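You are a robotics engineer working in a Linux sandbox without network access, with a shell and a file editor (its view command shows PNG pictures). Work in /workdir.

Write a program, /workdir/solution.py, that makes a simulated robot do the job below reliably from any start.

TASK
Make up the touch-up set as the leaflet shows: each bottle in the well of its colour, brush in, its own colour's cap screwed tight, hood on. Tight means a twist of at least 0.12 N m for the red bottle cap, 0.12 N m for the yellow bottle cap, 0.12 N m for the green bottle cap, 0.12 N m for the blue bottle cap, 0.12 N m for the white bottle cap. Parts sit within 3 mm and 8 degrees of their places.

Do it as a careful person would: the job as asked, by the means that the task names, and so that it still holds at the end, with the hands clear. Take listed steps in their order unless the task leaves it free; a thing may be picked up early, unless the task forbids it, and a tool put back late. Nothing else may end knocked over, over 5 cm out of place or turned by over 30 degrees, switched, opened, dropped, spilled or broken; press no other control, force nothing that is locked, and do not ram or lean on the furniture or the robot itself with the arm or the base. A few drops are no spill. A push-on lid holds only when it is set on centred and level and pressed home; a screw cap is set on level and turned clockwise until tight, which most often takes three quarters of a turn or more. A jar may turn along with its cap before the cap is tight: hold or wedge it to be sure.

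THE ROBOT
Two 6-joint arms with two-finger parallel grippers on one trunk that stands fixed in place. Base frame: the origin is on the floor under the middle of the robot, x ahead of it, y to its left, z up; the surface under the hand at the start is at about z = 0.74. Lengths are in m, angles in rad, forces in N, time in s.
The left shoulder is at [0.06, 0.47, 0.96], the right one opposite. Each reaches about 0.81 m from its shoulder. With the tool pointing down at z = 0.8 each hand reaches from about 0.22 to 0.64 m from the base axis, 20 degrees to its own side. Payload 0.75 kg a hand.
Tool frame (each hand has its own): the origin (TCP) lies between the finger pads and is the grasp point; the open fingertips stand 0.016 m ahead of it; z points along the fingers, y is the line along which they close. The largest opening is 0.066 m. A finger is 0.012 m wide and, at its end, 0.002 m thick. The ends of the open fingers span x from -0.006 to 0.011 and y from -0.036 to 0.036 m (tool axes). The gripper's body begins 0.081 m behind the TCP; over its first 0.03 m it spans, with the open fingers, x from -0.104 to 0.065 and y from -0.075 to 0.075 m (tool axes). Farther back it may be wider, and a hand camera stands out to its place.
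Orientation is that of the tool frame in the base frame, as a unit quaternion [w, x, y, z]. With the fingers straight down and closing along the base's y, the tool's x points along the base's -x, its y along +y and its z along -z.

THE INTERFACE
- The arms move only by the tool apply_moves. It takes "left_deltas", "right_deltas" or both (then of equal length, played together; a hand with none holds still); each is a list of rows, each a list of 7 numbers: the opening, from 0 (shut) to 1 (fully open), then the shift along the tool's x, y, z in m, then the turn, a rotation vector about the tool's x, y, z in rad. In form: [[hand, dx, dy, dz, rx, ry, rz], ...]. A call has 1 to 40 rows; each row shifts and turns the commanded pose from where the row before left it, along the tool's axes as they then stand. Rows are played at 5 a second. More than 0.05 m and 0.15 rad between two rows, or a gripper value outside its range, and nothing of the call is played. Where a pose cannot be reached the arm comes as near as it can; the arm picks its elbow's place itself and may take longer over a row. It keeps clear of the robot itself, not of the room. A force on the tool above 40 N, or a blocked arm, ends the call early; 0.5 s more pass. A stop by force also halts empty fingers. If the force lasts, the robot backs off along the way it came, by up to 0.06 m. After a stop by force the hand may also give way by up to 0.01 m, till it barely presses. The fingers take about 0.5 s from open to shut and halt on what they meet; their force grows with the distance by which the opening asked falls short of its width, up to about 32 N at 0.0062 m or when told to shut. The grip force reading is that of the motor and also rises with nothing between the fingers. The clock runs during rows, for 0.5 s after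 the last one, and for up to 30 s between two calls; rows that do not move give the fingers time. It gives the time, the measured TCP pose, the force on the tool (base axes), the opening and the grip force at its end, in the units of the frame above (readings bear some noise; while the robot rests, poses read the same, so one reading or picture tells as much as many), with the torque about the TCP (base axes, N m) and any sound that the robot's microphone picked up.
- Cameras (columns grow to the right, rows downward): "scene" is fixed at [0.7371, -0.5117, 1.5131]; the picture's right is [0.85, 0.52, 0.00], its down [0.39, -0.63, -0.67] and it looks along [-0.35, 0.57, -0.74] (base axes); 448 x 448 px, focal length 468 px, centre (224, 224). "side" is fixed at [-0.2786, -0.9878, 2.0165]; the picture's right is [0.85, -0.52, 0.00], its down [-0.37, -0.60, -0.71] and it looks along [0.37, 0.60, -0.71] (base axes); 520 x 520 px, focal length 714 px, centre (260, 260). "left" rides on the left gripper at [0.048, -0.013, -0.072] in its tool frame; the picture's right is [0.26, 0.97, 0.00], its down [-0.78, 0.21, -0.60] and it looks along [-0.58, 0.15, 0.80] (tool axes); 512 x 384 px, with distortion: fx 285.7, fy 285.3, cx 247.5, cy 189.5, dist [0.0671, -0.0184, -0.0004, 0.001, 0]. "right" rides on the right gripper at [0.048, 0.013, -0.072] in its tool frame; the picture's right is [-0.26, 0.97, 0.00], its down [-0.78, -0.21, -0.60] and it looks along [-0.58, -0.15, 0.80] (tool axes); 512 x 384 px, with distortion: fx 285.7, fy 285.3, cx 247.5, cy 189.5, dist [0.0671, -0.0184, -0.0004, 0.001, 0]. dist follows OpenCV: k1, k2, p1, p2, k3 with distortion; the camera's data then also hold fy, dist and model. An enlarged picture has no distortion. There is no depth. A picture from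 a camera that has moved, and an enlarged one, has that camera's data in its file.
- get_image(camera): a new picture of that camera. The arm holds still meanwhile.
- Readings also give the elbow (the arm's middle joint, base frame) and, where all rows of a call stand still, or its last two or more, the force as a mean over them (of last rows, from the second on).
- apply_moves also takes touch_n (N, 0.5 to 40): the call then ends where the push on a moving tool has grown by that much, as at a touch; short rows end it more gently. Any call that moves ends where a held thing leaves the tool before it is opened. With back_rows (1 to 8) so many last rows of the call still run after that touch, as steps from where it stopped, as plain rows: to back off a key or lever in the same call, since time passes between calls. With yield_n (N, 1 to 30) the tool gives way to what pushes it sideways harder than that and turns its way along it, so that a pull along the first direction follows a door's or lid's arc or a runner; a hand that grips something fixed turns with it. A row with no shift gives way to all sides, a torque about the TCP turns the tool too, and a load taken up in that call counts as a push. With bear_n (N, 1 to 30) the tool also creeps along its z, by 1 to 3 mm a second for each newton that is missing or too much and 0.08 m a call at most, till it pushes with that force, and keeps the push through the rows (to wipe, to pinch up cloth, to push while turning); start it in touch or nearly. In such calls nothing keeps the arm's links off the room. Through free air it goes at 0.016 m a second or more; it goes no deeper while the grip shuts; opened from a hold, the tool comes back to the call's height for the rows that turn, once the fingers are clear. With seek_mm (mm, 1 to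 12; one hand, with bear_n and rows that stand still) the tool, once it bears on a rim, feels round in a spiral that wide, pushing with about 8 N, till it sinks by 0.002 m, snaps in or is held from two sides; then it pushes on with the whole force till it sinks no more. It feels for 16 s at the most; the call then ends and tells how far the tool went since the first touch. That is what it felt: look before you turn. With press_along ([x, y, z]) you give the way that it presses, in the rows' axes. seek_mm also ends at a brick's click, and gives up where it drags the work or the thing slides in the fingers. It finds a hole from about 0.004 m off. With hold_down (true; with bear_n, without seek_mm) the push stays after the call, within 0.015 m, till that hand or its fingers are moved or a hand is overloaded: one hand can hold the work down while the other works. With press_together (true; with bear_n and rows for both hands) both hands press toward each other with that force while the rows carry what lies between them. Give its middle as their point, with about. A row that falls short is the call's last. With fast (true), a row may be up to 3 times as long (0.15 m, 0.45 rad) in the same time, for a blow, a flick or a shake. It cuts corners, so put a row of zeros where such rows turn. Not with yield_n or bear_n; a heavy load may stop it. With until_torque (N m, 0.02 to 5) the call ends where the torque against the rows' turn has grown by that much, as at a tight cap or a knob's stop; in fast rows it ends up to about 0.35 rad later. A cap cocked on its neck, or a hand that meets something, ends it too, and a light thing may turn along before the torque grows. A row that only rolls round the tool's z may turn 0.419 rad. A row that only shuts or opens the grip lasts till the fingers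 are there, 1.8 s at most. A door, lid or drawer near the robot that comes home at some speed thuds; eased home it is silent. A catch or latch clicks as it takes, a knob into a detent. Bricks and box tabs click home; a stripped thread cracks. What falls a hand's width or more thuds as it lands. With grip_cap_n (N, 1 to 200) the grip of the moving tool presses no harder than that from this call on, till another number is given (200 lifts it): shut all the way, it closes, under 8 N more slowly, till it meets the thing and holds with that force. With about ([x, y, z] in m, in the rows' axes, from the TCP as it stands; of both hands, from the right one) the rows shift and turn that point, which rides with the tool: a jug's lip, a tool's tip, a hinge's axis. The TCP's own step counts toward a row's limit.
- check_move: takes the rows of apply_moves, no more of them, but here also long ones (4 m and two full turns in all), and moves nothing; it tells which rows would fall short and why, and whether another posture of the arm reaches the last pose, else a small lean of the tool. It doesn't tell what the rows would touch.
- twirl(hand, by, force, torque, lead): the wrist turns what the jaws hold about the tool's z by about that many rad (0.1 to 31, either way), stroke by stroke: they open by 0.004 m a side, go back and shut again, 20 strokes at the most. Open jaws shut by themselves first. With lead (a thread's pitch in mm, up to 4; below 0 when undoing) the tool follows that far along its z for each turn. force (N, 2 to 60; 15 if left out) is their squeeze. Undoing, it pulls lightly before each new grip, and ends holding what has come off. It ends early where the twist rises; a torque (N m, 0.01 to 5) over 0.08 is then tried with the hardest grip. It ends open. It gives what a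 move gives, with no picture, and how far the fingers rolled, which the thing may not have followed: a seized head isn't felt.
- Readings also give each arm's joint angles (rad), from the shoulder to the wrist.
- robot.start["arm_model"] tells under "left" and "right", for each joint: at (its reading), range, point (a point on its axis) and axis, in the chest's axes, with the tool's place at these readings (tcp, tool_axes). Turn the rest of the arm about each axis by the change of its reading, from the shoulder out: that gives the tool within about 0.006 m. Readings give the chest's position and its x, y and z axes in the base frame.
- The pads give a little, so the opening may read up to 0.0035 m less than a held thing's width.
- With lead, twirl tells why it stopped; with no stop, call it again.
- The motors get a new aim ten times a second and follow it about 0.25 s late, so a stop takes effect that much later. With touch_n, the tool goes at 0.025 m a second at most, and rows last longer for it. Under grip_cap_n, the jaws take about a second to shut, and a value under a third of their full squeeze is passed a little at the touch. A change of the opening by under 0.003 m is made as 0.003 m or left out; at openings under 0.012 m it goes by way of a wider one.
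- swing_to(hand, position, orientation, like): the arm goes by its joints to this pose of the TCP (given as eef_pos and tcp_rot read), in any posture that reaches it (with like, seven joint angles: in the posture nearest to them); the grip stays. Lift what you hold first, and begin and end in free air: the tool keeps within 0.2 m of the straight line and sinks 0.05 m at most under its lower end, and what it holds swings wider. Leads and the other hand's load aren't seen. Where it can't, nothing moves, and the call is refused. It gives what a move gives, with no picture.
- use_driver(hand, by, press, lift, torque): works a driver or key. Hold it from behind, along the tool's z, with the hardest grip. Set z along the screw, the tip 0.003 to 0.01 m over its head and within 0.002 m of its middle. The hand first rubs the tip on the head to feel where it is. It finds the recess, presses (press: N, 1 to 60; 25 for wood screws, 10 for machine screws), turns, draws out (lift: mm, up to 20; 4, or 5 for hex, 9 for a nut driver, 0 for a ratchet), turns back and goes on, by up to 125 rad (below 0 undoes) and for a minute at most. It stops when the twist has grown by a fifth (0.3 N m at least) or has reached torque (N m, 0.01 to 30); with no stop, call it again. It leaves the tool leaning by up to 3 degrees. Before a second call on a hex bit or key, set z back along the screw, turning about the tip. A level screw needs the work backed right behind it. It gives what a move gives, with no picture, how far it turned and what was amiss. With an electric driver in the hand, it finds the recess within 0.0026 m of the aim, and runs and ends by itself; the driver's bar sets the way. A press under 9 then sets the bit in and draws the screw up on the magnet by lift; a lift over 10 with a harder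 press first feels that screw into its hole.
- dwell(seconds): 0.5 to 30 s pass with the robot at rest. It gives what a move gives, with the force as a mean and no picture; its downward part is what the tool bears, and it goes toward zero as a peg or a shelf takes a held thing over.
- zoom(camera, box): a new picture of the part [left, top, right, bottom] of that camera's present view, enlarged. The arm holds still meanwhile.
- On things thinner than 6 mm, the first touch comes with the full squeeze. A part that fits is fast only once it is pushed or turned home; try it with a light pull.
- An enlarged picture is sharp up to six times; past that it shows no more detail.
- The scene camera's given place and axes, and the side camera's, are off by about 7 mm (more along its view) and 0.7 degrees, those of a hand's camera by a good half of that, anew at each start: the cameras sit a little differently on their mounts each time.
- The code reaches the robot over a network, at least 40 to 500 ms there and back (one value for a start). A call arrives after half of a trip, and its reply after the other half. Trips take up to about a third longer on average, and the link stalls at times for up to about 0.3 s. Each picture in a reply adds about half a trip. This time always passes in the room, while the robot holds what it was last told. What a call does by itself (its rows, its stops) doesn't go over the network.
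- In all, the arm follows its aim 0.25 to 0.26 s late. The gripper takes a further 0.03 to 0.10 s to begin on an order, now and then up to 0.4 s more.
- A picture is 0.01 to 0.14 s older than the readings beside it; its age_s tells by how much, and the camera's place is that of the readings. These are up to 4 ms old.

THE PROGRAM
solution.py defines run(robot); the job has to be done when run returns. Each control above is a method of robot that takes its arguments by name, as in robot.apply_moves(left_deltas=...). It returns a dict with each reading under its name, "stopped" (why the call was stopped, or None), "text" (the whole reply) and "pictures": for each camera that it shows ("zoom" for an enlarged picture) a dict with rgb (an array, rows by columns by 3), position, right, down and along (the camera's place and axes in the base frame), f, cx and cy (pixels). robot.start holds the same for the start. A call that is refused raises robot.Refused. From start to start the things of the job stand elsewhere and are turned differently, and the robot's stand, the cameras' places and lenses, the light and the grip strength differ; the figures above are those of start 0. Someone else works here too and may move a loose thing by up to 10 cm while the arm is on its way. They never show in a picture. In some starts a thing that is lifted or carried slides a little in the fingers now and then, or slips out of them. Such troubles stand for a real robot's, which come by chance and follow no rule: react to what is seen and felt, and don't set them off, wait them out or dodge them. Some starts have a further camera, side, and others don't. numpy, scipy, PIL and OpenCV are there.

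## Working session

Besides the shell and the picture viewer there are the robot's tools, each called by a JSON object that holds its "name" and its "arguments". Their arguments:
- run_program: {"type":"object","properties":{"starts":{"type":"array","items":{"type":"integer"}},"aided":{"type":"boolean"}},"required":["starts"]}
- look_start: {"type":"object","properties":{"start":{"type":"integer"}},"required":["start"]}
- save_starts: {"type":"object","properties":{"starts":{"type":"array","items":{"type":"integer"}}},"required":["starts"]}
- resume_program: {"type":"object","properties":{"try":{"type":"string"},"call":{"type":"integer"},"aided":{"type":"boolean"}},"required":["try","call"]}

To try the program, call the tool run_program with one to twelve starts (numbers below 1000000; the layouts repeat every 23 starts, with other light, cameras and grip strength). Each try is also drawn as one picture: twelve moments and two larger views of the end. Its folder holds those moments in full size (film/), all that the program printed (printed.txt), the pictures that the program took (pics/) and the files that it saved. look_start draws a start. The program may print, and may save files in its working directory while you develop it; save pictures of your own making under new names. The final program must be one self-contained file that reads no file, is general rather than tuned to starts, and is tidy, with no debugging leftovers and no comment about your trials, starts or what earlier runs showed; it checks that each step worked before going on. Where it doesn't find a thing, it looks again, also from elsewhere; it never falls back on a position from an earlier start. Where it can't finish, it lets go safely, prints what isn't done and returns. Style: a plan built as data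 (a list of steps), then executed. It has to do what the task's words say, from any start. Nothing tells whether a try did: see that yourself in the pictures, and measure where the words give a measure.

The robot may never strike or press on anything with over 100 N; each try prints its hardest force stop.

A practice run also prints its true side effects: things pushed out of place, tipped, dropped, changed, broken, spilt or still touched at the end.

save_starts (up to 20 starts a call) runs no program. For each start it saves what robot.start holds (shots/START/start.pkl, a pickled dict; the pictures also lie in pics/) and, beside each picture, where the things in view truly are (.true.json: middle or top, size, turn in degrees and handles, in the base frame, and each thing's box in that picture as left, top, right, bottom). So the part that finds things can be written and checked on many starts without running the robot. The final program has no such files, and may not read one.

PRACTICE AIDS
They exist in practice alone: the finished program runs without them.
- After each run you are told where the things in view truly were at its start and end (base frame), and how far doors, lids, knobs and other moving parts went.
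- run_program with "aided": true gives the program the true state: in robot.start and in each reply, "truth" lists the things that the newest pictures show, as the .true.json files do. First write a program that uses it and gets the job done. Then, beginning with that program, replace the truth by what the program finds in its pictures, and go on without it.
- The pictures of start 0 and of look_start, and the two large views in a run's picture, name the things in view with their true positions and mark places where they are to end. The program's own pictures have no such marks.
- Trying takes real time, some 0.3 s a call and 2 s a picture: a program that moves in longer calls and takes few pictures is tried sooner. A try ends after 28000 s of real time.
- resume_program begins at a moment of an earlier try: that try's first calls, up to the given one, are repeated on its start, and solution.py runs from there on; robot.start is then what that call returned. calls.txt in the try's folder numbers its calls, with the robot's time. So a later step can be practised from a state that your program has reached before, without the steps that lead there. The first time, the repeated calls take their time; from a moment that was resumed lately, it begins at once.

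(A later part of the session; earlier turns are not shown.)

```bash
cd /workdir && cat src/60_world.py src/63_marks.py src/65_survey.py
```

```text
# ---------------------------------------------------------------- what stands where

STAND = block((-400, 190), (-620, 620), (700, 835))
ALL_THINGS = block((-235, 150), (-470, 500), (-42, 78))     # the space in which loose things may stand, in the tray's frame


@dataclass(eq=False)
class Thing:
    kind: str
    colour: str
    pose: np.ndarray                        # in the base frame, as last seen
    in_hand: np.ndarray = None              # in the tool frame, while it is held
    home: str = None                        # the well at which it has been put, by its colour, or 'tray'
    oriented: bool = False                  # whether its label or its mouth has been seen

    def __post_init__(self):
        self.shape = SHAPES[self.kind](self.colour)
        self.name = f'{self.colour} {self.kind}' if self.kind in ('bottle', 'cap') else self.kind

    @property
    def at(self):
        return self.pose[:3, 3]

    @property
    def axis(self):
        return self.pose[:3, 2]

    def solids(self, pose=None):
        return [(piece, self.pose if pose is None else pose) for piece in self.shape if piece.planes is not None]


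def clearance(balls, poses, solids, most=0.025):
    """For each pose, the least distance of the balls that ride on it from the solids, up to `most`."""
    poses = np.asarray(poses).reshape(-1, 4, 4)
    points = (balls[:, :3] @ poses[:, :3, :3].transpose(0, 2, 1) + poses[:, None, :3, 3]).reshape(-1, 3)
    radii = np.tile(balls[:, 3], len(poses))
    low, high = np.ascontiguousarray(points.T - radii - most), np.ascontiguousarray(points.T + radii + most)
    least, largest = low.min(1), high.max(1)
    room = np.full(len(points), most)
    for piece, pose in solids:
        box = carry(pose, piece.box)
        bottom, top = box.min(0), box.max(0)
        if (least > top).any() or (largest < bottom).any():
            continue
        near = np.flatnonzero((low[2] < top[2]) & (low[1] < top[1]) & (high[1] > bottom[1]) & (low[0] < top[0]) & (high[0] > bottom[0]))
        if len(near):
            room[near] = np.minimum(room[near], piece.distance(carry(inv(pose), points[near])) - radii[near])
    return room.reshape(len(poses), -1).min(1)


class World:
    """The arms, the fixed bench and the loose things, with safe ways to move among them and to look at them."""

    def __init__(self, robot):
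        self.robot = robot
        self.arms = {side: Arm(robot, side) for side in SIDES}
        self.calibration = Calibration(self.arms.values(), shift((0.55, 0, TRAY_Z)))
        self.fixed_cameras = {name: View(picture).told for name, picture in robot.start['pictures'].items() if name not in SIDES}
        self.things = []
        self.blind_spots = []                   # places where a hand once failed to see a thing from close by
        self.unexplored = [ALL_THINGS]

    @property
    def tray(self):
        return self.calibration.tray

    def at_well(self, kind, colour):
        return next((thing for thing in self.things if thing.kind == kind and thing.home == colour), None)

    def loose(self):
        return [thing for thing in self.things if thing.home is None]

    def solids(self, *without, opaque=False):
        """All that stands in a hand's way, or only what stands in a camera's."""
        fixed = [(piece, self.tray) for piece in BENCH + self.unexplored * (not opaque) if piece.planes is not None]
        loose = [solid for thing in self.things if thing.in_hand is None and thing not in without for solid in thing.solids()]
        return fixed + [(STAND, np.eye(4))] + [solid for solid in loose if solid[0].look or not opaque]

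    def balls(self, arm, opening=None):
        """The outline of a hand with what it holds."""
        balls = gripper_balls(arm.width if opening is None else opening, arm.mount)
        if arm.held:
            balls = np.vstack([balls, np.c_[carry(arm.held.in_hand, SKINS[arm.held.kind]), np.zeros(len(SKINS[arm.held.kind]))]])
        return balls

    def route(self, arm, start, goal, margin=0.022):
        """Joint angles from start to goal, with the arm raised at the shoulder as far as it takes to clear everything."""
        balls, solids = self.balls(arm, max(arm.width, arm.opening)), self.solids()
        ends = clearance(balls, [arm.pose_at(start), arm.pose_at(goal)], solids, margin) - 0.002
        sweep = max(length(gap(arm.pose_at(a), arm.pose_at(b)) * (1, 1, 1, 0.12, 0.12, 0.12))
                    for a, b in itertools.pairwise(np.linspace(start, goal, 5))) * 4
        count = int(sweep / 0.012) + 2
        path, gone = np.linspace(start, goal, count), np.linspace(0, sweep, count)
        wanted = np.minimum(margin - 0.001, np.minimum(ends[0] + gone, ends[1] + sweep - gone))
        poses = np.array([arm.pose_at(joints) for joints in path])
        notch = np.array([spin(turn(Z * joints[0]) @ Y * -0.03, arm.shoulder) for joints in path])
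        lift, low = np.zeros(count), np.arange(count)
        for _ in range(16):
            low = low[clearance(balls, poses[low], solids, margin) < wanted[low]]
            if not len(low):
                break
            lift[low] += 0.03
            poses[low] = notch[low] @ poses[low]
        else:
            raise Trouble('no free way')
        apart = np.maximum(abs(gone[:, None] - gone) - 0.025, 0)
        path[:, 1] -= np.maximum(lift - 1.5 * apart, 0).max(1)
        return np.vstack([start, path, goal])

    def travel(self, arm, goal, pace=1.0):
        """Take a hand through free air to a pose."""
        joints = arm.joints_at(goal)
        if not np.isfinite(joints).all():
            raise Trouble('out of reach')
        route = self.route(arm, arm.joints, joints)
        poses = [arm.pose_at(joints) for joints in route]
        steps = np.array([gap(a, b) for a, b in itertools.pairwise(poses)])
        rows = np.max([np.linalg.norm(steps[:, :3], axis=1) / 0.036, np.linalg.norm(steps[:, 3:], axis=1) / 0.125,
                       abs(np.diff(route, axis=0)).max(1) / 0.16], 0)
        marks = np.r_[0, np.cumsum(rows / pace + 1e-9)]
        shares = eased(int(marks[-1] + 2.7)) * marks[-1]
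        if stopped := arm.follow(np.stack([np.interp(shares, marks, column) for column in route.T], 1)):
            raise Trouble(f'the {arm.side} arm stopped on its way: {stopped}')

    def park(self, arm):
        side = SIDES[arm.side]
        pose = frame(turn(Z * side * -0.2) @ DOWN, (0.27, side * 0.43, 1.0))
        if length(gap(arm.pose, pose)) > 0.08:
            self.travel(arm, pose)

    def use(self, arm):
        """Give this arm the table."""
        for other in self.arms.values():
            if other is not arm:
                self.park(other)

    def zoom(self, camera, pose, points):
        """A picture from a camera that stands at this pose, enlarged as far as still shows the points."""
        lens = self.robot.start['pictures'][camera]
        size = np.array(lens['rgb'].shape[1::-1], float)
        middle, share = size / 2, 1.0
        if points is not None:
            local = carry(inv(pose), points)
            flat = local[:, :2] / np.maximum(local[:, 2:], 0.02)
            pixels = np.clip(flat * lens['f'] + (lens['cx'], lens['cy']), 0, size)
            share = np.clip(((np.ptp(pixels, axis=0) + 24) / size).max(), 0.17, 1)
            middle = np.clip((pixels.min(0) + pixels.max(0)) / 2, size * share / 2, size * (1 - share / 2))
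        box = np.r_[middle - size * share / 2, middle + size * share / 2].round().astype(int).tolist()
        return View(self.robot.zoom(camera=camera, box=box)['pictures']['zoom'])

    def gaze(self, camera, points=None):
        """A view from a fixed camera."""
        view = self.zoom(camera, self.fixed_cameras[camera], points)
        view.pose = self.fixed_cameras[camera]
        view.screens = [solid for arm in self.arms.values() for solid in arm.solids()]
        return view

    def look(self, arm, points=None):
        """A view from a hand's camera."""
        view = self.zoom(arm.side, arm.pose @ arm.mount, points)
        arm.note_camera(view.told)
        view.arm, view.reading, view.width_held = arm, arm.reading, arm.width
        return self.aligned(view)

    def aligned(self, view):
        """Place a hand camera's view by the newest calibration, with the hand's own fingers as screens."""
        arm = view.arm
        view.tool = arm.pose_at(view.reading + arm.errors[:6])
        view.pose = view.tool @ arm.mount
        view.screens = [(piece, view.tool) for piece in finger_shape(view.width_held)]
        return view

    def loads(self):
        """What the hands hold, as far as it hides things."""
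        return [solid for arm in self.arms.values() if arm.held for solid in arm.held.solids(arm.pose @ arm.held.in_hand) if solid[0].look]

    def screens(self):
        """The things that may hide the bench."""
        return self.loads() + [solid for thing in self.things if thing.in_hand is None for solid in thing.solids() if solid[0].look]

    def sight_tray(self, view):
        """Add what a view shows of the tray to the calibration."""
        arm = view.arm
        solids = self.screens()
        spread = self.calibration.doubt(arm, self.tray[:3, 3])
        fit = fit_well(BENCH, self.tray, [view], spread * 2 + spread_of(1, 0.3), solids)
        fit = fit_shape(BENCH, fit.pose, [view], spread_of(8, 3), solids, seek=False)
        good = fit.support > 0.66 and fit.hold > 0.64 and fit.count > 40
        if good:
            self.calibration.saw_tray(arm, view, fit)
            self.aligned(view)
        TRACE('tray', view, [(BENCH, self.tray if good else fit.pose)], f'{fit.support:.2f} {fit.count} {fit.hold:.2f}')
        return good

    def sight_fingers(self, arm):
        """Find the camera's place on the hand from how it sees the fingers."""
        views, shapes = [], []
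        for opening in (0.022, 0.05):
            arm.grip(opening)
            view = self.look(arm)
            eye = arm.told_mount[:3, 3]
            view.pose, view.screens = arm.told_mount, []
            shape = [Piece(piece.points - eye, piece.look) for piece in finger_shape(arm.width)]
            fit = fit_shape(shape, shift(eye), [view], spread_of(4, 0.2), start=views[-1].pose if views else None)
            fit = fit_shape(shape, shift(eye), [view], spread_of(4, 0.2), start=fit.pose)
            fit = fit_shape(shape, shift(eye), [view], spread_of(4, 0.2), start=fit.pose, seek=False)
            TRACE('fingers', view, [(shape, fit.pose)], f'{fit.support:.2f}')
            views.append(fit)
        good = [fit for fit in views if fit.support > 0.6]
        if good:
            middle = np.mean([gap(shift(eye), fit.pose) for fit in good], 0)
            self.calibration.saw_fingers(arm, shift(eye) @ inv(nudged(shift(eye), middle)) @ arm.told_mount, good[-1].spread)
        return bool(good)

    def viewpoint(self, arm, point, distance=0.17, way=None, slant=0.45):
        """A free pose from which a hand's camera sees a point past the fingers, looking about along `way`
        and that far from straight down."""
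        sight = unit(np.array([-0.22, 0.04 * SIDES[arm.side], 1]))
        outward = heading(point - arm.shoulder)
        rots = np.array([turn(Z * (outward + yaw)) @ turn(Y * -lean) @ DOWN
                         for yaw in np.arange(-5, 6) * 0.4 for lean in np.arange(-2, 7) * 0.16])
        poses = np.tile(np.eye(4), (len(rots), 1, 1))
        poses[:, :3, :3], poses[:, :3, 3] = rots, point - rots @ (arm.mount[:3, 3] + sight * distance)
        joints, sights = arm.joints_at(poses), rots @ sight
        wish = np.sin(slant) * (level(outward) if way is None else way) - np.cos(slant) * Z
        cost = np.linalg.norm(sights - wish, axis=1) + 0.05 * abs(np.nan_to_num(joints - arm.joints)).max(1)
        order = [k for k in np.argsort(cost) if room_to_limits(joints[k]) > 0.03]
        for k in order[:25]:
            if clearance(self.balls(arm), poses[k], self.solids())[0] > 0.018:
                return poses[k], cost[k]
        return None, np.inf

    def approach(self, point, distance, way=None, slant=0.45, within=np.inf, arms=None):
        """Take the camera of the hand that does it best to such a viewpoint. Returns that arm, if any comes near enough."""
        options = [(*self.viewpoint(arm, point, distance, way, slant), arm) for arm in arms or self.arms.values()]
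        pose, cost, arm = min(options, key=lambda option: option[1])
        if cost >= within:
            return None
        self.use(arm)
        arm.opening = FULL_OPENING
        self.travel(arm, pose)
        return arm

    def close_views(self, point, size):
        """Views of what lies within `size` mm of a point from two sides, each after the camera has got used to the light."""
        views = []
        for bearing in (-1.0, 1.0):
            if arm := self.approach(point, 0.23 if self.unexplored else 0.19, level(bearing)):
                self.robot.dwell(seconds=1.5)
                views.append(self.look(arm, point + corners(*[(-size, size)] * 3)))
        return views
# ---------------------------------------------------------------- which way round a bottle or a cap is

def label_shows(view, pose, solids):
    """How plainly a view shows two lines of print on a bottle's -y side (over 1 for sure); not a number where it can't."""
    heights = np.arange(-6, 13.1, 0.5)
    points = carry(pose, corners(np.arange(-7, 8, 2), (-15,), heights)).reshape(8, -1, 3)
    if pose[:3, 1] @ unit(view.eye - pose[:3, 3]) > -0.2 or view.sees(points[::3, ::6].reshape(-1, 3), solids).mean() < 0.95:
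        return np.nan
    pixels = view.project(points)[0]
    light = tones(view.sample(pixels).mean(0))[:, 0]
    paper, upper, between, lower, foot = (np.interp(z + np.arange(-3, 4) / 2, heights, light) for z in (10, 7, 3.3, -0.5, -3.6))
    shows = np.minimum(np.minimum(paper, between) - upper, np.minimum(between, foot) - lower).max() / 0.04
    sharpness = abs(np.linalg.det([(pixels[:, -1] - pixels[:, 0]).mean(0), unit((pixels[-1] - pixels[0]).mean(0))])) / np.ptp(heights)
    return shows if shows > 1 or sharpness > 0.8 else np.nan


def mouth_shows(view, pose, solids, end=-13.5, radius=11.7):
    """How plainly a view shows a hollow in a cap's end, or in another with this z and radius (over 1 for sure);
    not a number where it can't."""
    way = carry(inv(pose), view.eye)
    inner, rim = carry(pose, ring(0.34 * radius, end, 12)), carry(pose, ring(radius, end, 12))
    if unit(way)[2] * np.sign(end) < 0.35 or view.f * MM / length(way) < 0.7 or view.sees(np.vstack([inner, rim]), solids).mean() < 0.8:
        return np.nan
    inner, rim = (tones(view.sample(view.project(points)[0]))[:, 0] for points in (inner, rim))
    return (np.percentile(rim, 60) - np.percentile(inner, 60)) / 0.42


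# For each kind with a mark: the test, the way that the mark faces, and the turns that leave its outline as it was.
MARKS = {'bottle': (label_shows, -Y, YAWS[::6]), 'cap': (mouth_shows, -Z, [np.eye(4), spin(X * np.pi)])}


def orient(world, thing, views):
    """Turn a thing's pose the right way round, looking at the sides that the views don't show until its mark is seen."""
    test, facing, turns = MARKS[thing.kind]
    solids, shows = world.solids(thing, opaque=True), np.full(len(turns), np.nan)

    def more_views():
        yield from ((view, thing.pose) for view in views)
        for camera in world.fixed_cameras:
            yield refitted(world.gaze(camera, carry(thing.pose, SKINS[thing.kind] * 1.6)))
        for k in np.argsort(np.nan_to_num(shows, nan=-9)):
            way = -(thing.pose @ turns[k])[:3, :3] @ facing
            arm = world.approach(thing.at, 0.2, unit(way * (1, 1, 0)), 0.65 * length(way[:2]), 0.6) if way[2] < 0.7 else None
            if arm:
                yield refitted(world.look(arm, carry(thing.pose, SKINS[thing.kind] * 1.6)))

    def refitted(view):
        return view, fit_shape(thing.shape, thing.pose, [view], spread_of(1.2, 1), solids).pose

    for count, (view, pose) in enumerate(more_views(), 1):
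        shows = np.fmax(shows, [test(view, pose @ by, solids) for by in turns])
        thing.oriented = (shows > 1).any() or thing.kind == 'cap' and (shows < 0.7).any()
        if thing.oriented and count >= len(views):
            break
    TRACE('orient', None, (), f'{thing.name} {shows.round(1)} after {count - len(views)}')
    thing.pose = thing.pose @ turns[np.nan_to_num(shows, nan=0.8).argmax()]
# ---------------------------------------------------------------- looking round

# Views for the left hand, mirrored for the right: the point looked at (tray frame, mm), from how far (m),
# along which heading (degrees) and how far from straight down (rad).
TOUR = [((0, 50), 0.30, -35, 0.50), ((0, 70), 0.23, 0, 0.45), ((-10, 70), 0.22, -60, 0.15), ((0, 40), 0.26, -90, 0.65),
        ((-130, 170), 0.28, -110, 0.45), ((-170, 390), 0.28, -90, 0.25), ((-180, 280), 0.30, 0, 0.15),
        ((-90, 380), 0.26, 20, 0.50), ((30, 400), 0.28, -60, 0.25), ((-40, 200), 0.28, 0, 0.60)]
CLOSE_TOUR = [((x, y), 0.23, -50 * (k % 3), 0.3) for k, (y, x) in enumerate(itertools.product((50, 180, 310, 430), (-190, -65, 60)))]


def guess_tray(view):
    """The pose in which the tray's row of colour strips shows best."""
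    places = np.stack(np.meshgrid(np.arange(0.33, 0.75, 0.003), np.arange(-0.25, 0.3, 0.004), TRAY_Z), -1)[:, :, 0]
    guesses = []
    for yaw in np.arange(-4, 5) * 0.04:
        def tone(xs, k):
            offsets = corners(xs, (k - 2) * WELL_PITCH + np.array([-8, 8]), (0,)) @ turn(Z * yaw).T
            return tones(np.mean([view.sample(view.project(places + offset)[0]) for offset in offsets], 0))

        white, blue, green, yellow, red = (tone((-20, 20), k) - tone((0,), k) for k in range(len(COLOURS)))
        score = np.clip([white[..., 0], -blue[..., 2], -green[..., 1], yellow[..., 0], yellow[..., 2], red[..., 1]], 0.01, 1).prod(0)
        guesses.append((score.max(), frame(turn(Z * yaw), places.reshape(-1, 3)[score.argmax()])))
    return max(guesses, key=lambda guess: guess[0])[1]


def find_tray(world):
    """Find the tray roughly, with the fixed cameras or else with a hand's."""
    middle = carry(world.tray, corners((-120, 120), (-200, 250), (0,)))

    def views():
        for camera in world.fixed_cameras:
            yield world.gaze(camera, middle)
        for x, arm in itertools.product((0.48, 0.6), world.arms.values()):
            if world.approach(np.array([x, 0.08 * SIDES[arm.side], TRAY_Z]), 0.34, X, arms=[arm]):
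                yield world.look(arm)

    for view in views():
        fit = fit_shape(BENCH, guess_tray(view), [view], spread_of((5, 5, 8), (1.5, 1.5, 2)))
        TRACE('find tray', view, [(BENCH, fit.pose)], f'{fit.support:.2f} {fit.count}')
        if fit.support > 0.65 and fit.count > 60:
            world.calibration.guess = world.calibration.tray = frame(turn(Z * heading(fit.pose[:3, 0])), (*fit.pose[:2, 3], TRAY_Z))
            return
    raise Trouble('found no tray')


def tour(world, stops, pause=0):
    """Take each hand's camera to these stops and return the views."""
    views = []
    for arm, ((x, y), distance, bearing, slant) in itertools.product(world.arms.values(), stops):
        side = SIDES[arm.side]
        if world.approach(carry(world.tray, np.array([x, y * side, -15]) * MM), distance, level(bearing * side * DEG), slant, arms=[arm]):
            if pause:
                world.robot.dwell(seconds=pause)
            views.append(world.look(arm))
            world.sight_tray(views[-1])
    return views


def fixed_views(world):
    """Views of the whole bench from the fixed cameras, each set right by how it shows the tray."""
    views = []
    world.use(None)
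    for camera in list(world.fixed_cameras):
        view = world.gaze(camera, carry(world.tray, corners((-130, 40), (-140, 140), (0,))))
        fit = fit_well(BENCH, world.tray, [view], spread_of(14, 0.8), world.screens(), 4)
        TRACE('fixed', view, [(BENCH, fit.pose)], f'{fit.support:.2f} {fit.count}')
        if fit.support > 0.6 and fit.count > 50:
            view.pose = world.fixed_cameras[camera] = world.tray @ inv(fit.pose) @ view.pose
            views += [view] + [world.gaze(camera, carry(world.tray, corners((-220, 130), ys, (-30,))))
                               for ys in ((-460, -130), (-170, 170), (130, 490))]
        else:
            del world.fixed_cameras[camera]
    return views


def survey(world):
    """Find each thing that is not in its place, looking closer at doubtful ones and from elsewhere for missing ones."""
    world.things, world.unexplored = [thing for thing in world.things if thing.home], [ALL_THINGS]
    views, fixed = tour(world, TOUR), fixed_views(world)
    looked_at, toured_close = [], False
    for rounds_left in (3, 2, 1, 0):
        views = [world.aligned(view) for view in views]
        doubtful = [thing for thing, merit in find_things(world, views + fixed)
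                    if merit < (0.55 if not rounds_left or any(length(thing.at - point) < 0.02 for point in looked_at) else SURE)]
        world.things = [thing for thing in world.things if thing not in doubtful]
        if not missing(world) or not rounds_left:
            break
        new = [thing.at for thing in doubtful if all(length(thing.at - point) > 0.02 for point in looked_at)]
        if len(new) < len(missing(world)) and not toured_close:
            views, toured_close = views + tour(world, CLOSE_TOUR, 1), True
        for point in new:
            views += world.close_views(point, 60)
        looked_at += new
    world.unexplored = []
    for thing in world.loose():
        if thing.kind in MARKS:
            orient(world, thing, views + fixed)
    TRACE('survey', world)


def set_up(world):
    """Find the tray, and how the cameras sit on the hands."""
    for arm in world.arms.values():
        arm.take_aim()
        world.park(arm)
        world.sight_fingers(arm)
    find_tray(world)
```

```bash
cd /workdir && cat src/62_finding.py src/70_plan.py
```

```text
# ---------------------------------------------------------------- finding things by their colours

LOOK_NAMES = COLOURS + ('dark',)
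UNKNOWN = 255
GRID = 5 * MM
SURE = 0.7                      # the merit of a match that needs no closer look

# Points within each kind, and the look that they have where it isn't the thing's own colour.
PROBES = {'bottle': [(corners((-12, 0, 12), (-12, 0, 12), (-25, -12, 2, 15)), None), (ring(6, 24, 4), 'white')],
          'cap': [(np.vstack([ring(10.5, z, 8) for z in (-11, 0, 11)]), None)],
          'brush': [(np.vstack([ring(5.5, 17, 5), ring(5.5, 25, 5), corners((0,), (0,), np.arange(-13, 12, 4))]), None),
                    (corners((0,), (0,), np.arange(-24, -16, 1.3)), 'dark')],
          'hood': [(corners((-4.5, 4.5), (-22, -11, 0, 11, 22), (35, 46)), None)]}
# Points just outside each kind.
SHELLS = {'bottle': np.vstack([corners((-21, 21), (-10, 10), (-18, 12)), corners((-10, 10), (-21, 21), (-18, 12))]),
          'cap': np.vstack([ring(19, -7, 6), ring(19, 9, 6), ring(6, 20, 2), ring(6, -20, 2)]),
          'brush': np.vstack([ring(13, 21, 6), ring(8, -4, 4), ring(3, 33, 2)]),
          'hood': np.vstack([corners((-14, 14), (-18, 0, 18), (44,)), corners((0,), (-33, 33), (40, 46)), corners((0,), (-15, 15), (57,))])}
CORES = {'bottle': -5, 'cap': 0, 'brush': 21, 'hood': 40.5}       # the height of each kind's thickest part on its axis, mm
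CORE_SIZES = {'bottle': 15, 'cap': 12, 'brush': 6.5, 'hood': 7}    # and its radius
# The ways in which each kind rests on a level top: the lean of its axis (degrees), and the height of its middle (mm).
STANCES = {'bottle': ((0, 28.5), (90, 15)), 'cap': ((0, 13.5), (90, 13)), 'brush': ((90, 8), (180, 27)), 'hood': ((0, 49.5), (90, 28))}


def ramp(values, low, high):
    return np.clip((values - low) / (high - low), 0, 1)


def backdrop(tone, ground):
    """The tones of a ground round each pixel, leaving out what stands on it."""
    size = ground.shape[::-1]
    small, known = (cv2.resize(np.float32(image), (size[0] // 8, size[1] // 8), interpolation=cv2.INTER_AREA) for image in (tone, ground))
    known = known > 0.95
    if not known.any():
        return np.full_like(tone, np.nan)
    mean = usual = np.median(small[known], 0)
    for _ in range(3):
        weight = np.float32(known / (1 + (((small - mean) / (0.3, 0.08, 0.08)) ** 2).sum(-1)) ** 2)[..., None]
        mean = (cv2.GaussianBlur(small * weight, (0, 0), 5) + 1e-4 * usual) / (cv2.GaussianBlur(weight, (0, 0), 5)[..., None] + 1e-4)
    return cv2.resize(mean, size)


def classify(view, tray):
    """How much each pixel has each of the looks, in per cent; UNKNOWN where the bench itself might have that look."""
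    tone = tones(view.rgb)
    light, redness, yellowness = np.moveaxis(tone, -1, 0)
    hidden, leaflet, case = view.cover(view.screens, 4), view.cover([(LEAFLET, tray)]), view.cover([(piece, tray) for piece in TRAY], 2)
    board, table, free = view.cover([(BOARD, tray)], -1), view.cover([(TABLE, tray)], -3), ~(hidden | leaflet | case)
    wood, grey = backdrop(tone, board & free), backdrop(tone, table & ~board & free)
    clipped = view.rgb.max(-1) > 248
    warmth = np.maximum(wood[..., 1] + wood[..., 2], 0.3 * ~clipped)
    on_wood = ramp((redness + yellowness) / np.where(warmth > 0.06, warmth, np.nan), 0.8, 0.45)
    on_wood *= ramp(light - wood[..., 0] - 0.35 * case, -0.6, -0.35)
    headroom = np.minimum(tones(np.full(3, 255.0))[0] - grey[..., 0], 0.25)
    on_grey = ramp((light - grey[..., 0]) / np.where(headroom > 0.06, headroom, np.nan), 0.15, 0.8)
    plain = ramp(np.hypot(redness, yellowness), 0.3, 0.2)
    looks = np.stack([plain * np.where(board, on_wood, np.where(table, on_grey, np.nan)),
                      ramp(yellowness, -0.15, -0.3), ramp(np.minimum(-redness, yellowness), 0.03, 0.18),
                      ramp(yellowness - 0.5 * redness, 0.27, 0.42) * ramp(redness, -0.12, -0.04), ramp(redness, 0.3, 0.5),
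                      plain * ramp(light - np.where(table & ~board & free, grey[..., 0], wood[..., 0]), -0.2, -0.5)], -1)
    strips = view.cover([(piece, tray) for piece in TRAY if piece.facing is not None], 2)
    looks[(view.rgb[..., :2].min(-1) > 243) & (looks[..., 3] < 0.5), 3] = np.nan
    looks[hidden] = looks[leaflet | strips, :-1] = looks[case, -1] = np.nan
    return np.nan_to_num(looks * 100, nan=UNKNOWN).astype(np.uint8)


class Evidence:
    """What a set of views tells of the looks of points in space."""

    def __init__(self, world, views):
        self.views, self.tray = views, world.tray
        self.looks = [classify(view, world.tray) for view in views]
        self.depths = [view.depths([(piece, world.tray) for piece in BENCH if piece.planes is not None]) for view in views]
        for thing in world.things:
            self.explain(thing)
        axes = np.meshgrid(np.arange(-0.235, 0.16, GRID), np.arange(-0.5, 0.53, GRID), np.arange(-0.038, 0.085, GRID), indexing='ij')
        self.grid = carry(world.tray, np.stack(axes, -1))
        self.filled = self(self.grid)

    def explain(self, thing):
        """Count the pixels on a thing that has been found for no other."""
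        for view, looks in zip(self.views, self.looks):
            if thing.kind == 'hood':
                looks[view.cover(thing.solids(), 2), LOOK_NAMES.index('white')] = UNKNOWN
            looks[view.cover([solid for solid in thing.solids() if solid[0].look], 2)] = UNKNOWN

    def near(self, point):
        """The same, of only the views that show what lies round a point."""
        part = copy.copy(self)
        keep = [k for k, view in enumerate(self.views) if view.sees(point + corners(*[(-25, 25)] * 3)).any()]
        part.views, part.looks, part.depths = ([column[k] for k in keep] for column in (self.views, self.looks, self.depths))
        return part

    def __call__(self, points):
        """For each point and look, the share of the views in which it has that look; less where few show it."""
        flat = points.reshape(-1, 3)
        total, count = np.zeros((2, len(flat), len(LOOK_NAMES)), np.float32)
        for view, looks, depths in zip(self.views, self.looks, self.depths):
            pixels, depth = view.project(flat)
            seen = np.flatnonzero(view.inside(pixels))
            columns, rows = (pixels[seen] + 0.5).astype(int).T
            values, depth = looks[rows, columns], depth[seen]
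            sharpness = np.minimum(view.f * MM / np.maximum(depth, 0.02), 1) ** 2 * (depth < depths[rows, columns] + MM)
            weight = np.float32(sharpness)[:, None] * (values != UNKNOWN)
            total[seen] += weight * values
            count[seen] += weight
        return (total / (count + 0.15) / 100).reshape(*points.shape[:-1], -1)

    def score(self, kind, colour, poses):
        """How well a thing of this kind and colour would match the views in each pose (0 to 1).
        Glare and labels look white, so that counts in part for any colour."""
        points = np.vstack([points for points, _ in PROBES[kind]] + [SHELLS[kind]])
        looks = np.array([LOOK_NAMES.index(look or colour) for points, look in PROBES[kind] for _ in points])
        shares = self(points @ poses[:, :3, :3].transpose(0, 2, 1) + poses[:, None, :3, 3])
        inner = shares[:, np.arange(len(looks)), looks] * (1 + shares[:, :len(looks), 0] * (looks > 0))
        return np.minimum(inner, 1).mean(1) - 0.5 * shares[:, len(looks):, looks[0]].mean(1)

    def cores(self, kind, colour):
        """Points at which the thickest part of such a thing may lie, the likeliest first."""
        look, size = LOOK_NAMES.index(colour), CORE_SIZES[kind]
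        full = ndimage.gaussian_filter(self.filled[..., look], 0.55 * size * MM / GRID, mode='constant')
        peaks = self.grid[(full == ndimage.maximum_filter(full, 3)) & (full > 0.12)]
        inner, outer = (self(peaks[:, None] + points)[..., look].mean(1)
                        for points in (corners(*[(-0.5 * size, 0.5 * size)] * 3), ring(1.9 * size + 2, 0, 8)))
        heights = np.array([height + np.cos(lean * DEG) * CORES[kind] for lean, height in STANCES[kind]]) * MM
        aloft = abs((peaks[:, 2] - ground_under(self.tray, peaks))[:, None] - heights).min(1)
        rank = inner - 0.7 * outer - 0.3 * ramp(aloft, 0.008, 0.025)
        cores = []
        for k in np.argsort(-rank):
            if inner[k] > 0.15 and len(cores) < 12 and all(length(peaks[k] - core) > 0.015 for core in cores):
                cores.append(peaks[k])
        return cores


def ground_under(tray, points):
    return np.where(BOARD.distance(carry(inv(tray), points) * (1, 1, 0) + BOARD.middle * Z) < 0, BOARD_Z, TABLE_Z)


def rest_poses(tray, kind, core):
    """Poses in which a thing would rest on the board or the table with its core over this point."""
    rots = [(yaw[:3, :3] @ turn(Y * lean * DEG), height) for lean, height in STANCES[kind] for yaw in YAWS[::3 if lean == 90 else 5]]
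    return np.array([frame(rot, (*(core - rot[:, 2] * CORES[kind] * MM)[:2], ground_under(tray, core) + height * MM)) for rot, height in rots])


def spread_about(thing, point, shifts, turns, axes=np.eye(3)):
    """The spread of a thing that may shift, and turn about a point on its axis (mm)."""
    lever = np.eye(6)
    lever[:3, 3:] = np.cross(thing[:3, 2] * point * MM, np.eye(3)).T
    return lever @ spread_of(shifts, turns, axes) @ lever.T


def climb(evidence, kind, colour, poses, freedom):
    """Better each pose's match by ever narrower random nudges. Returns those that end apart, best first, with their scores."""
    dice, count = np.random.default_rng(0), len(poses)
    for size in (1, 0.8, 0.6, 0.45, 0.3, 0.2):
        trials = np.repeat(poses, 20, 0)
        deltas = dice.normal(size=(len(trials), 6)) * freedom * size * np.repeat((0.6 * CORE_SIZES[kind] * MM, 20 * DEG), 3)
        deltas[::20] = 0
        core = trials[:, :3, 2] * CORES[kind] * MM
        trials[:, :3, :3] = Rotation.from_rotvec(deltas[:, 3:]).as_matrix() @ trials[:, :3, :3]
        trials[:, :3, 3] += deltas[:, :3] + core - trials[:, :3, 2] * CORES[kind] * MM
        scores = evidence.score(kind, colour, trials).reshape(count, -1)
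        poses, scores = trials[scores.argmax(1) + 20 * np.arange(count)], scores.max(1)
    kept = []
    for k in np.argsort(-scores):
        if all(poses[k, :3, 2] @ pose[:3, 2] < 0.95 or length(gap(pose, poses[k])[:3]) > 0.006 for pose, _ in kept):
            kept.append((poses[k], scores[k]))
    return kept


def best_views(views, thing, solids, most=5):
    """The views that show a thing largest."""
    points = carry(thing.pose, PROBES[thing.kind][0][0])
    worth = np.array([view.sees(points, solids).mean() * min(view.f * MM / length(view.eye - thing.at), 2) for view in views])
    return [views[k] for k in np.argsort(-worth)[:most] if worth[k] > 0.25]


def matches(world, evidence, kind, colour, cores, resting):
    """Things that match the views with their cores near these points, resting level or anyhow, each with its merit (0 to 1)."""
    guesses, solids = [], world.solids(opaque=True)
    rocks = kind == 'brush'
    for core in cores:
        part = evidence.near(core)
        if resting:
            poses, freedom = rest_poses(world.tray, kind, core), (1, 1, 0.3 * rocks, 0.4 * rocks, 0.4 * rocks, 1)
        else:
            poses = np.array([frame(rot, core - rot[:, 2] * CORES[kind] * MM) for rot in Rotation.random(300, random_state=0).as_matrix()])
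            poses, freedom = poses[np.argsort(-part.score(kind, colour, poses))[:12]], 1
        guesses += [(score, pose, part) for pose, score in climb(part, kind, colour, poses, freedom)[:4]]
    for score, pose, part in sorted(guesses, key=lambda guess: -guess[0])[:6]:
        if score > 0.2:
            thing = Thing(kind, colour, pose)
            sizes = (2.5, 8) if not resting or rocks else ((3, 3, 1), (1, 1, 10))
            fit = fit_shape(thing.shape, pose, best_views(part.views, thing, solids), spread_about(pose, CORES[kind], *sizes), solids)
            thing.pose = fit.pose
            yield thing, 0.5 * part.score(kind, colour, fit.pose[None])[0] + 0.6 * fit.support * min(fit.count / 40, 1)


def find(world, evidence, kind, colour):
    """The best match for a thing, if there is a passable one, and its merit."""
    cores = evidence.cores(kind, colour)
    best, most, log = None, 0.45, []
    for some, resting in ((cores[:2], True), (cores[2:], True), (cores[:4], False)):
        for thing, merit in matches(world, evidence, kind, colour, some, resting):
            merit -= 0.07 * (not resting)
            log.append(merit)
            if merit > most:
                best, most = thing, merit
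            if most > 0.76:
                break
        if most > SURE:
            break
    TRACE('find', None, (), f'{colour} {kind} {most:.2f} of ' + ' '.join(f'{m:.2f}' for m in log))
    return best, most


INVENTORY = ([('bottle', colour) for colour in COLOURS[1:]] + [('cap', colour) for colour in COLOURS[1:]]
             + [('hood', 'dark'), ('bottle', 'white'), ('cap', 'white')] + [('brush', 'white')] * len(COLOURS))


def missing(world):
    wanted = list(INVENTORY)
    for thing in world.things:
        wanted.remove((thing.kind, thing.colour))
    return wanted


def find_things(world, views):
    """Look through the views for each thing whose place isn't known. Returns those found, each with its merit."""
    evidence, found = Evidence(world, views), []
    for kind, colour in missing(world):
        thing, merit = find(world, evidence, kind, colour)
        if thing:
            world.things.append(thing)
            evidence.explain(thing)
            found.append((thing, merit))
    return found
# ---------------------------------------------------------------- choosing grips and relays

@dataclass
class Hold:
    """A way to grip a thing, at any pitch of the hand about the line along which the fingers close."""
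    height: float               # mm along the thing's axis
    depth: float                # mm by which the fingertips reach past that
    width: float                # mm
    yaw: float = 0              # degrees by which that line is turned about the axis
    endways: bool = False       # that line lies along the axis
    risk: float = 0             # cost as against the surest grip

    def grip(self, pitch, twist=0):
        """The tool's pose in the thing's frame."""
        rot = turn(Z * (self.yaw * DEG + twist)) @ turn(X * self.endways * np.pi / 2) @ turn(Y * pitch) @ DOWN
        return frame(rot, Z * self.height * MM) @ shift(np.array([-3, 0, self.depth - 16]) * MM)


HOLDS = {'bottle': [Hold(9, 6, 30, yaw) for yaw in (0, 90, 180, 270)],
         'cap': [Hold(4, 5, 26), Hold(0, 4, 27, endways=True, risk=6)],
         'brush': [Hold(21, 4, 16), *(Hold(height, 5, 4, risk=8) for height in (2, -5, -12)), Hold(21, -3.6, 12, endways=True, risk=14)],
         'hood': [*(Hold(41, 5, 50 + (skew != 0), yaw + skew, risk=abs(skew) / 2) for yaw in (0, 180) for skew in (0, 11, -11, 19, -19)),
                  *(Hold(41, 5, 14, yaw, risk=4) for yaw in (90, 270))]}
PAD = np.array([3, 0, 11]) * MM     # where things sit between the fingers
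SPARE = 4 * MM                      # the least room beside each open finger
BACK_OFF = shift(-0.045 * Z)
CAP_WIDTH, STROKE_STEP = 26 * MM, 7.5 * DEG


def grips_of(thing, mount):
    """All tool poses in which the gripper clears the rest of a thing, each with the width gripped and its risk."""
    found = []
    for hold in HOLDS[thing.kind]:
        grips = np.array([hold.grip(k * 7.5 * DEG) for k in range(-24, 24)])
        rest = [solid for solid in thing.solids(np.eye(4)) if solid[0].distance(Z * hold.height * MM) > 0]
        room = clearance(gripper_balls(hold.width * MM, mount), grips, rest)
        found += [(grip, hold.width * MM, hold.risk) for grip in grips[room > -0.0005]]
    return map(np.array, zip(*found))


def likenesses(kind, pose, rolls=(0,)):
    """The poses that can't be told from this one; of a lying round thing, those with y level or rolled by so many degrees."""
    if kind == 'bottle':
        return pose[None]
    if kind == 'hood':
        return pose @ YAWS[::12]
    if abs(pose[2, 2]) > 0.95:
        return pose @ YAWS
    return np.concatenate([pose @ spin(Z * (np.arctan2(pose[2, 1], pose[2, 0]) + roll * DEG)) @ YAWS[::12] for roll in rolls])


def posture_cost(arm, tools):
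    """How awkward the arm is in each of these tool poses."""
    joints = arm.joints_at(tools)
    room = room_to_limits(joints)
    cost = 5 * (1 + tools[..., 2, 2]) + 15 * np.maximum(0.2 - room, 0) + 0.15 * abs(np.nan_to_num(joints[..., 5]))
    return np.where(room > 0.02, cost, np.inf)


def crowding_cost(arm, tools, opening, solids):
    """How near the gripper comes to the solids in each of these tool poses."""
    balls = gripper_balls(opening, arm.mount)
    tips = balls[:, 2] > 0.008
    near, far = clearance(balls[tips], tools, solids, 0.008), clearance(balls[~tips], tools, solids, 0.012)
    return np.where((near > -0.001) & (far > 0.002), 3 * (1 - near / 0.008) ** 2 + 12 * (1 - far / 0.012) ** 2, np.inf)


def free_spots(world, thing):
    """Places on the board with room round them, spread over it."""
    grid = carry(world.tray, corners(np.arange(-172, 100, 15), np.arange(-330, 331, 15), (-30,)))
    standing = [solid for solid in world.solids(thing) if carry(solid[1], solid[0].points)[:, 2].max() > BOARD_Z + 0.004]
    room = clearance(np.array([(0, 0, 0.005, 0), (0, 0, 0.03, 0)]), [shift(point) for point in grid], standing, 0.06)
    spots = []
    for k in np.argsort(0.03 * grid[:, 0] + 0.01 * abs(grid[:, 1]) - room):
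        if room[k] > 0.032 and all(length(grid[k] - spot) > 0.055 for spot in spots):
            spots.append(grid[k])
    return spots


def relay_places(world, thing):
    """Ways to leave a thing on the board for a new grip, each with its likenesses."""
    heights = dict(STANCES[thing.kind])
    stances = [shift(Z * heights[0] * MM)] if 0 in heights else []
    if not stances or thing.axis[2] < 0.7:
        flat = frame(turn(Y * np.pi / 2), np.array([-HOLDS[thing.kind][0].height, 0, heights[90]]) * MM)
        stances += list(flat @ YAWS[::6]) if thing.kind == 'bottle' else [flat]
    kinds = []
    for stance in stances:
        alike = len(likenesses(thing.kind, stance))
        kinds += [likenesses(thing.kind, yaw @ stance) for yaw in (YAWS[:1] if alike == 24 else YAWS[::2])]
    return [shift(spot) @ poses for spot in free_spots(world, thing) for poses in kinds]


@dataclass
class Leg:
    """One carry of a thing in one grip."""
    arm: Arm
    grip: np.ndarray
    width: float
    start: np.ndarray
    end: np.ndarray
    last: bool
    cost: float                 # of this leg and those after it


def plan_leg(world, thing, goal=None):
    """The first leg of the easiest way to get a thing to its goal, if need be by way of relays on the board.
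    With no goal, any free place on the board will do."""
    goals = [] if goal is None else [likenesses(thing.kind, goal)]
    places = [likenesses(thing.kind, thing.pose, (0, 13, -13))] + goals + relay_places(world, thing)
    numbers = np.arange(len(places))
    final = numbers == 1 if goals else numbers > 0
    poses, place = np.concatenate(places), np.repeat(numbers, [len(p) for p in places])
    firsts = np.searchsorted(place, numbers)
    arms, solids = list(world.arms.values()), world.solids(thing)
    grips, widths, risks = grips_of(thing, arms[0].mount)
    upward = poses[:, 2, :3]
    rows, columns = np.nonzero((abs(upward @ grips[:, :3, 1].T) < 0.26) & (upward @ grips[:, :3, 2].T < -0.42))
    cost = np.full((len(poses), 2, len(grips)), np.inf, np.float32)
    for a, arm in enumerate(arms):
        cost[rows, a, columns] = posture_cost(arm, poses[rows] @ grips[columns]) + risks[columns] / 2
    load = np.c_[SKINS[thing.kind], np.zeros(len(SKINS[thing.kind]))]
    checked = set()

    def check(p, a):
        """Add the costs of crowding at one place for one arm."""
        checked.add((p, a))
        rows, columns = np.nonzero(np.isfinite(cost[:, a]) & (place == p)[:, None])
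        tools = poses[rows] @ grips[columns]
        extra = np.where(np.isfinite(posture_cost(arms[a], tools @ BACK_OFF) + posture_cost(arms[a], raised(tools, 0.03))), 0, np.inf)
        for width in np.unique(widths[columns]):
            same = widths[columns] == width
            extra[same] += np.maximum(crowding_cost(arms[a], tools[same], width + 2 * SPARE, solids),
                                      crowding_cost(arms[a], tools[same] @ shift(-0.02 * Z), width + 2 * SPARE, solids))
        if p > len(goals) and len(rows):
            room = clearance(load, [raised(poses[rows[0]], z) for z in (0.015, 0.03, 0.045)], solids, 0.015).min()
            extra += 600 * (0.015 - room) if room > 0.006 else np.inf
        cost[rows, a, columns] += extra

    for p, a in itertools.product(range(1 + len(goals)), range(2)):
        check(p, a)
    while True:
        left = np.where(final, 0, np.inf)
        for _ in range(4):
            onward = cost + np.where(place == 0, np.inf, left[place])[:, None, None].astype(np.float32)
            total = cost + onward.min(0) + 10
            left = np.minimum(left, np.minimum.reduceat(total.min((1, 2)), firsts))
        if not np.isfinite(left[0]):
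            raise Cornered(f'no grip gets the {thing.name} to its place')
        legs, p = [], 0
        while not final[p]:
            k, a, g = np.unravel_index(total[place == p].argmin(), total[place == p].shape)
            legs.append((a, g, firsts[p] + k, onward[:, a, g].argmin()))
            p = place[legs[-1][3]]
        new = {(place[k], a) for a, _, *ends in legs for k in ends} - checked
        if not new:
            a, g, start, end = legs[0]
            TRACE('plan', None, (), f'{thing.name} {left[0]:.1f} ' + ' | '.join(f'{arms[a].side} w{widths[g] / MM:.0f} tilt{np.arccos(-(poses[s] @ grips[g])[2, 2]) / DEG:.0f}>{np.arccos(-(poses[e] @ grips[g])[2, 2]) / DEG:.0f} to {poses[e][:3, 3].round(3)}' for a, g, s, e in legs) + f' checks {len(checked)}')
            return Leg(arms[a], grips[g], widths[g], poses[start], poses[end], len(legs) == 1, left[0])
        for p, a in new:
            check(p, a)


def plan_strokes(world, cap):
    """The arm, and its grips from first to last, for the longest clockwise stroke on a cap that sits on its bottle."""
    best, solids = (0, None, None), world.solids(cap)
    for arm, pitch in itertools.product(world.arms.values(), np.arange(-7, 8) * 7.5 * DEG):
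        grips = np.array([HOLDS['cap'][0].grip(pitch, -k * STROKE_STEP) for k in range(48)])
        tools = cap.pose @ grips
        cost = posture_cost(arm, tools) + posture_cost(arm, tools @ BACK_OFF) * 0.01
        fit = np.isfinite(cost)
        if fit.any():
            cost[fit] += crowding_cost(arm, tools[fit], CAP_WIDTH + 2 * SPARE, solids)
        for first in np.flatnonzero(np.isfinite(cost)):
            span = np.arange(first, first + 28) % 48
            worth = np.arange(28) / (8 + np.arange(28)) / (10 + np.maximum.accumulate(cost[span]))
            if worth.max() > best[0]:
                best = worth.max(), arm, grips[span[:worth.argmax() + 1]]
    if best[1] is None:
        raise Trouble(f'no room to turn the {cap.name}')
    return best[1:]
```

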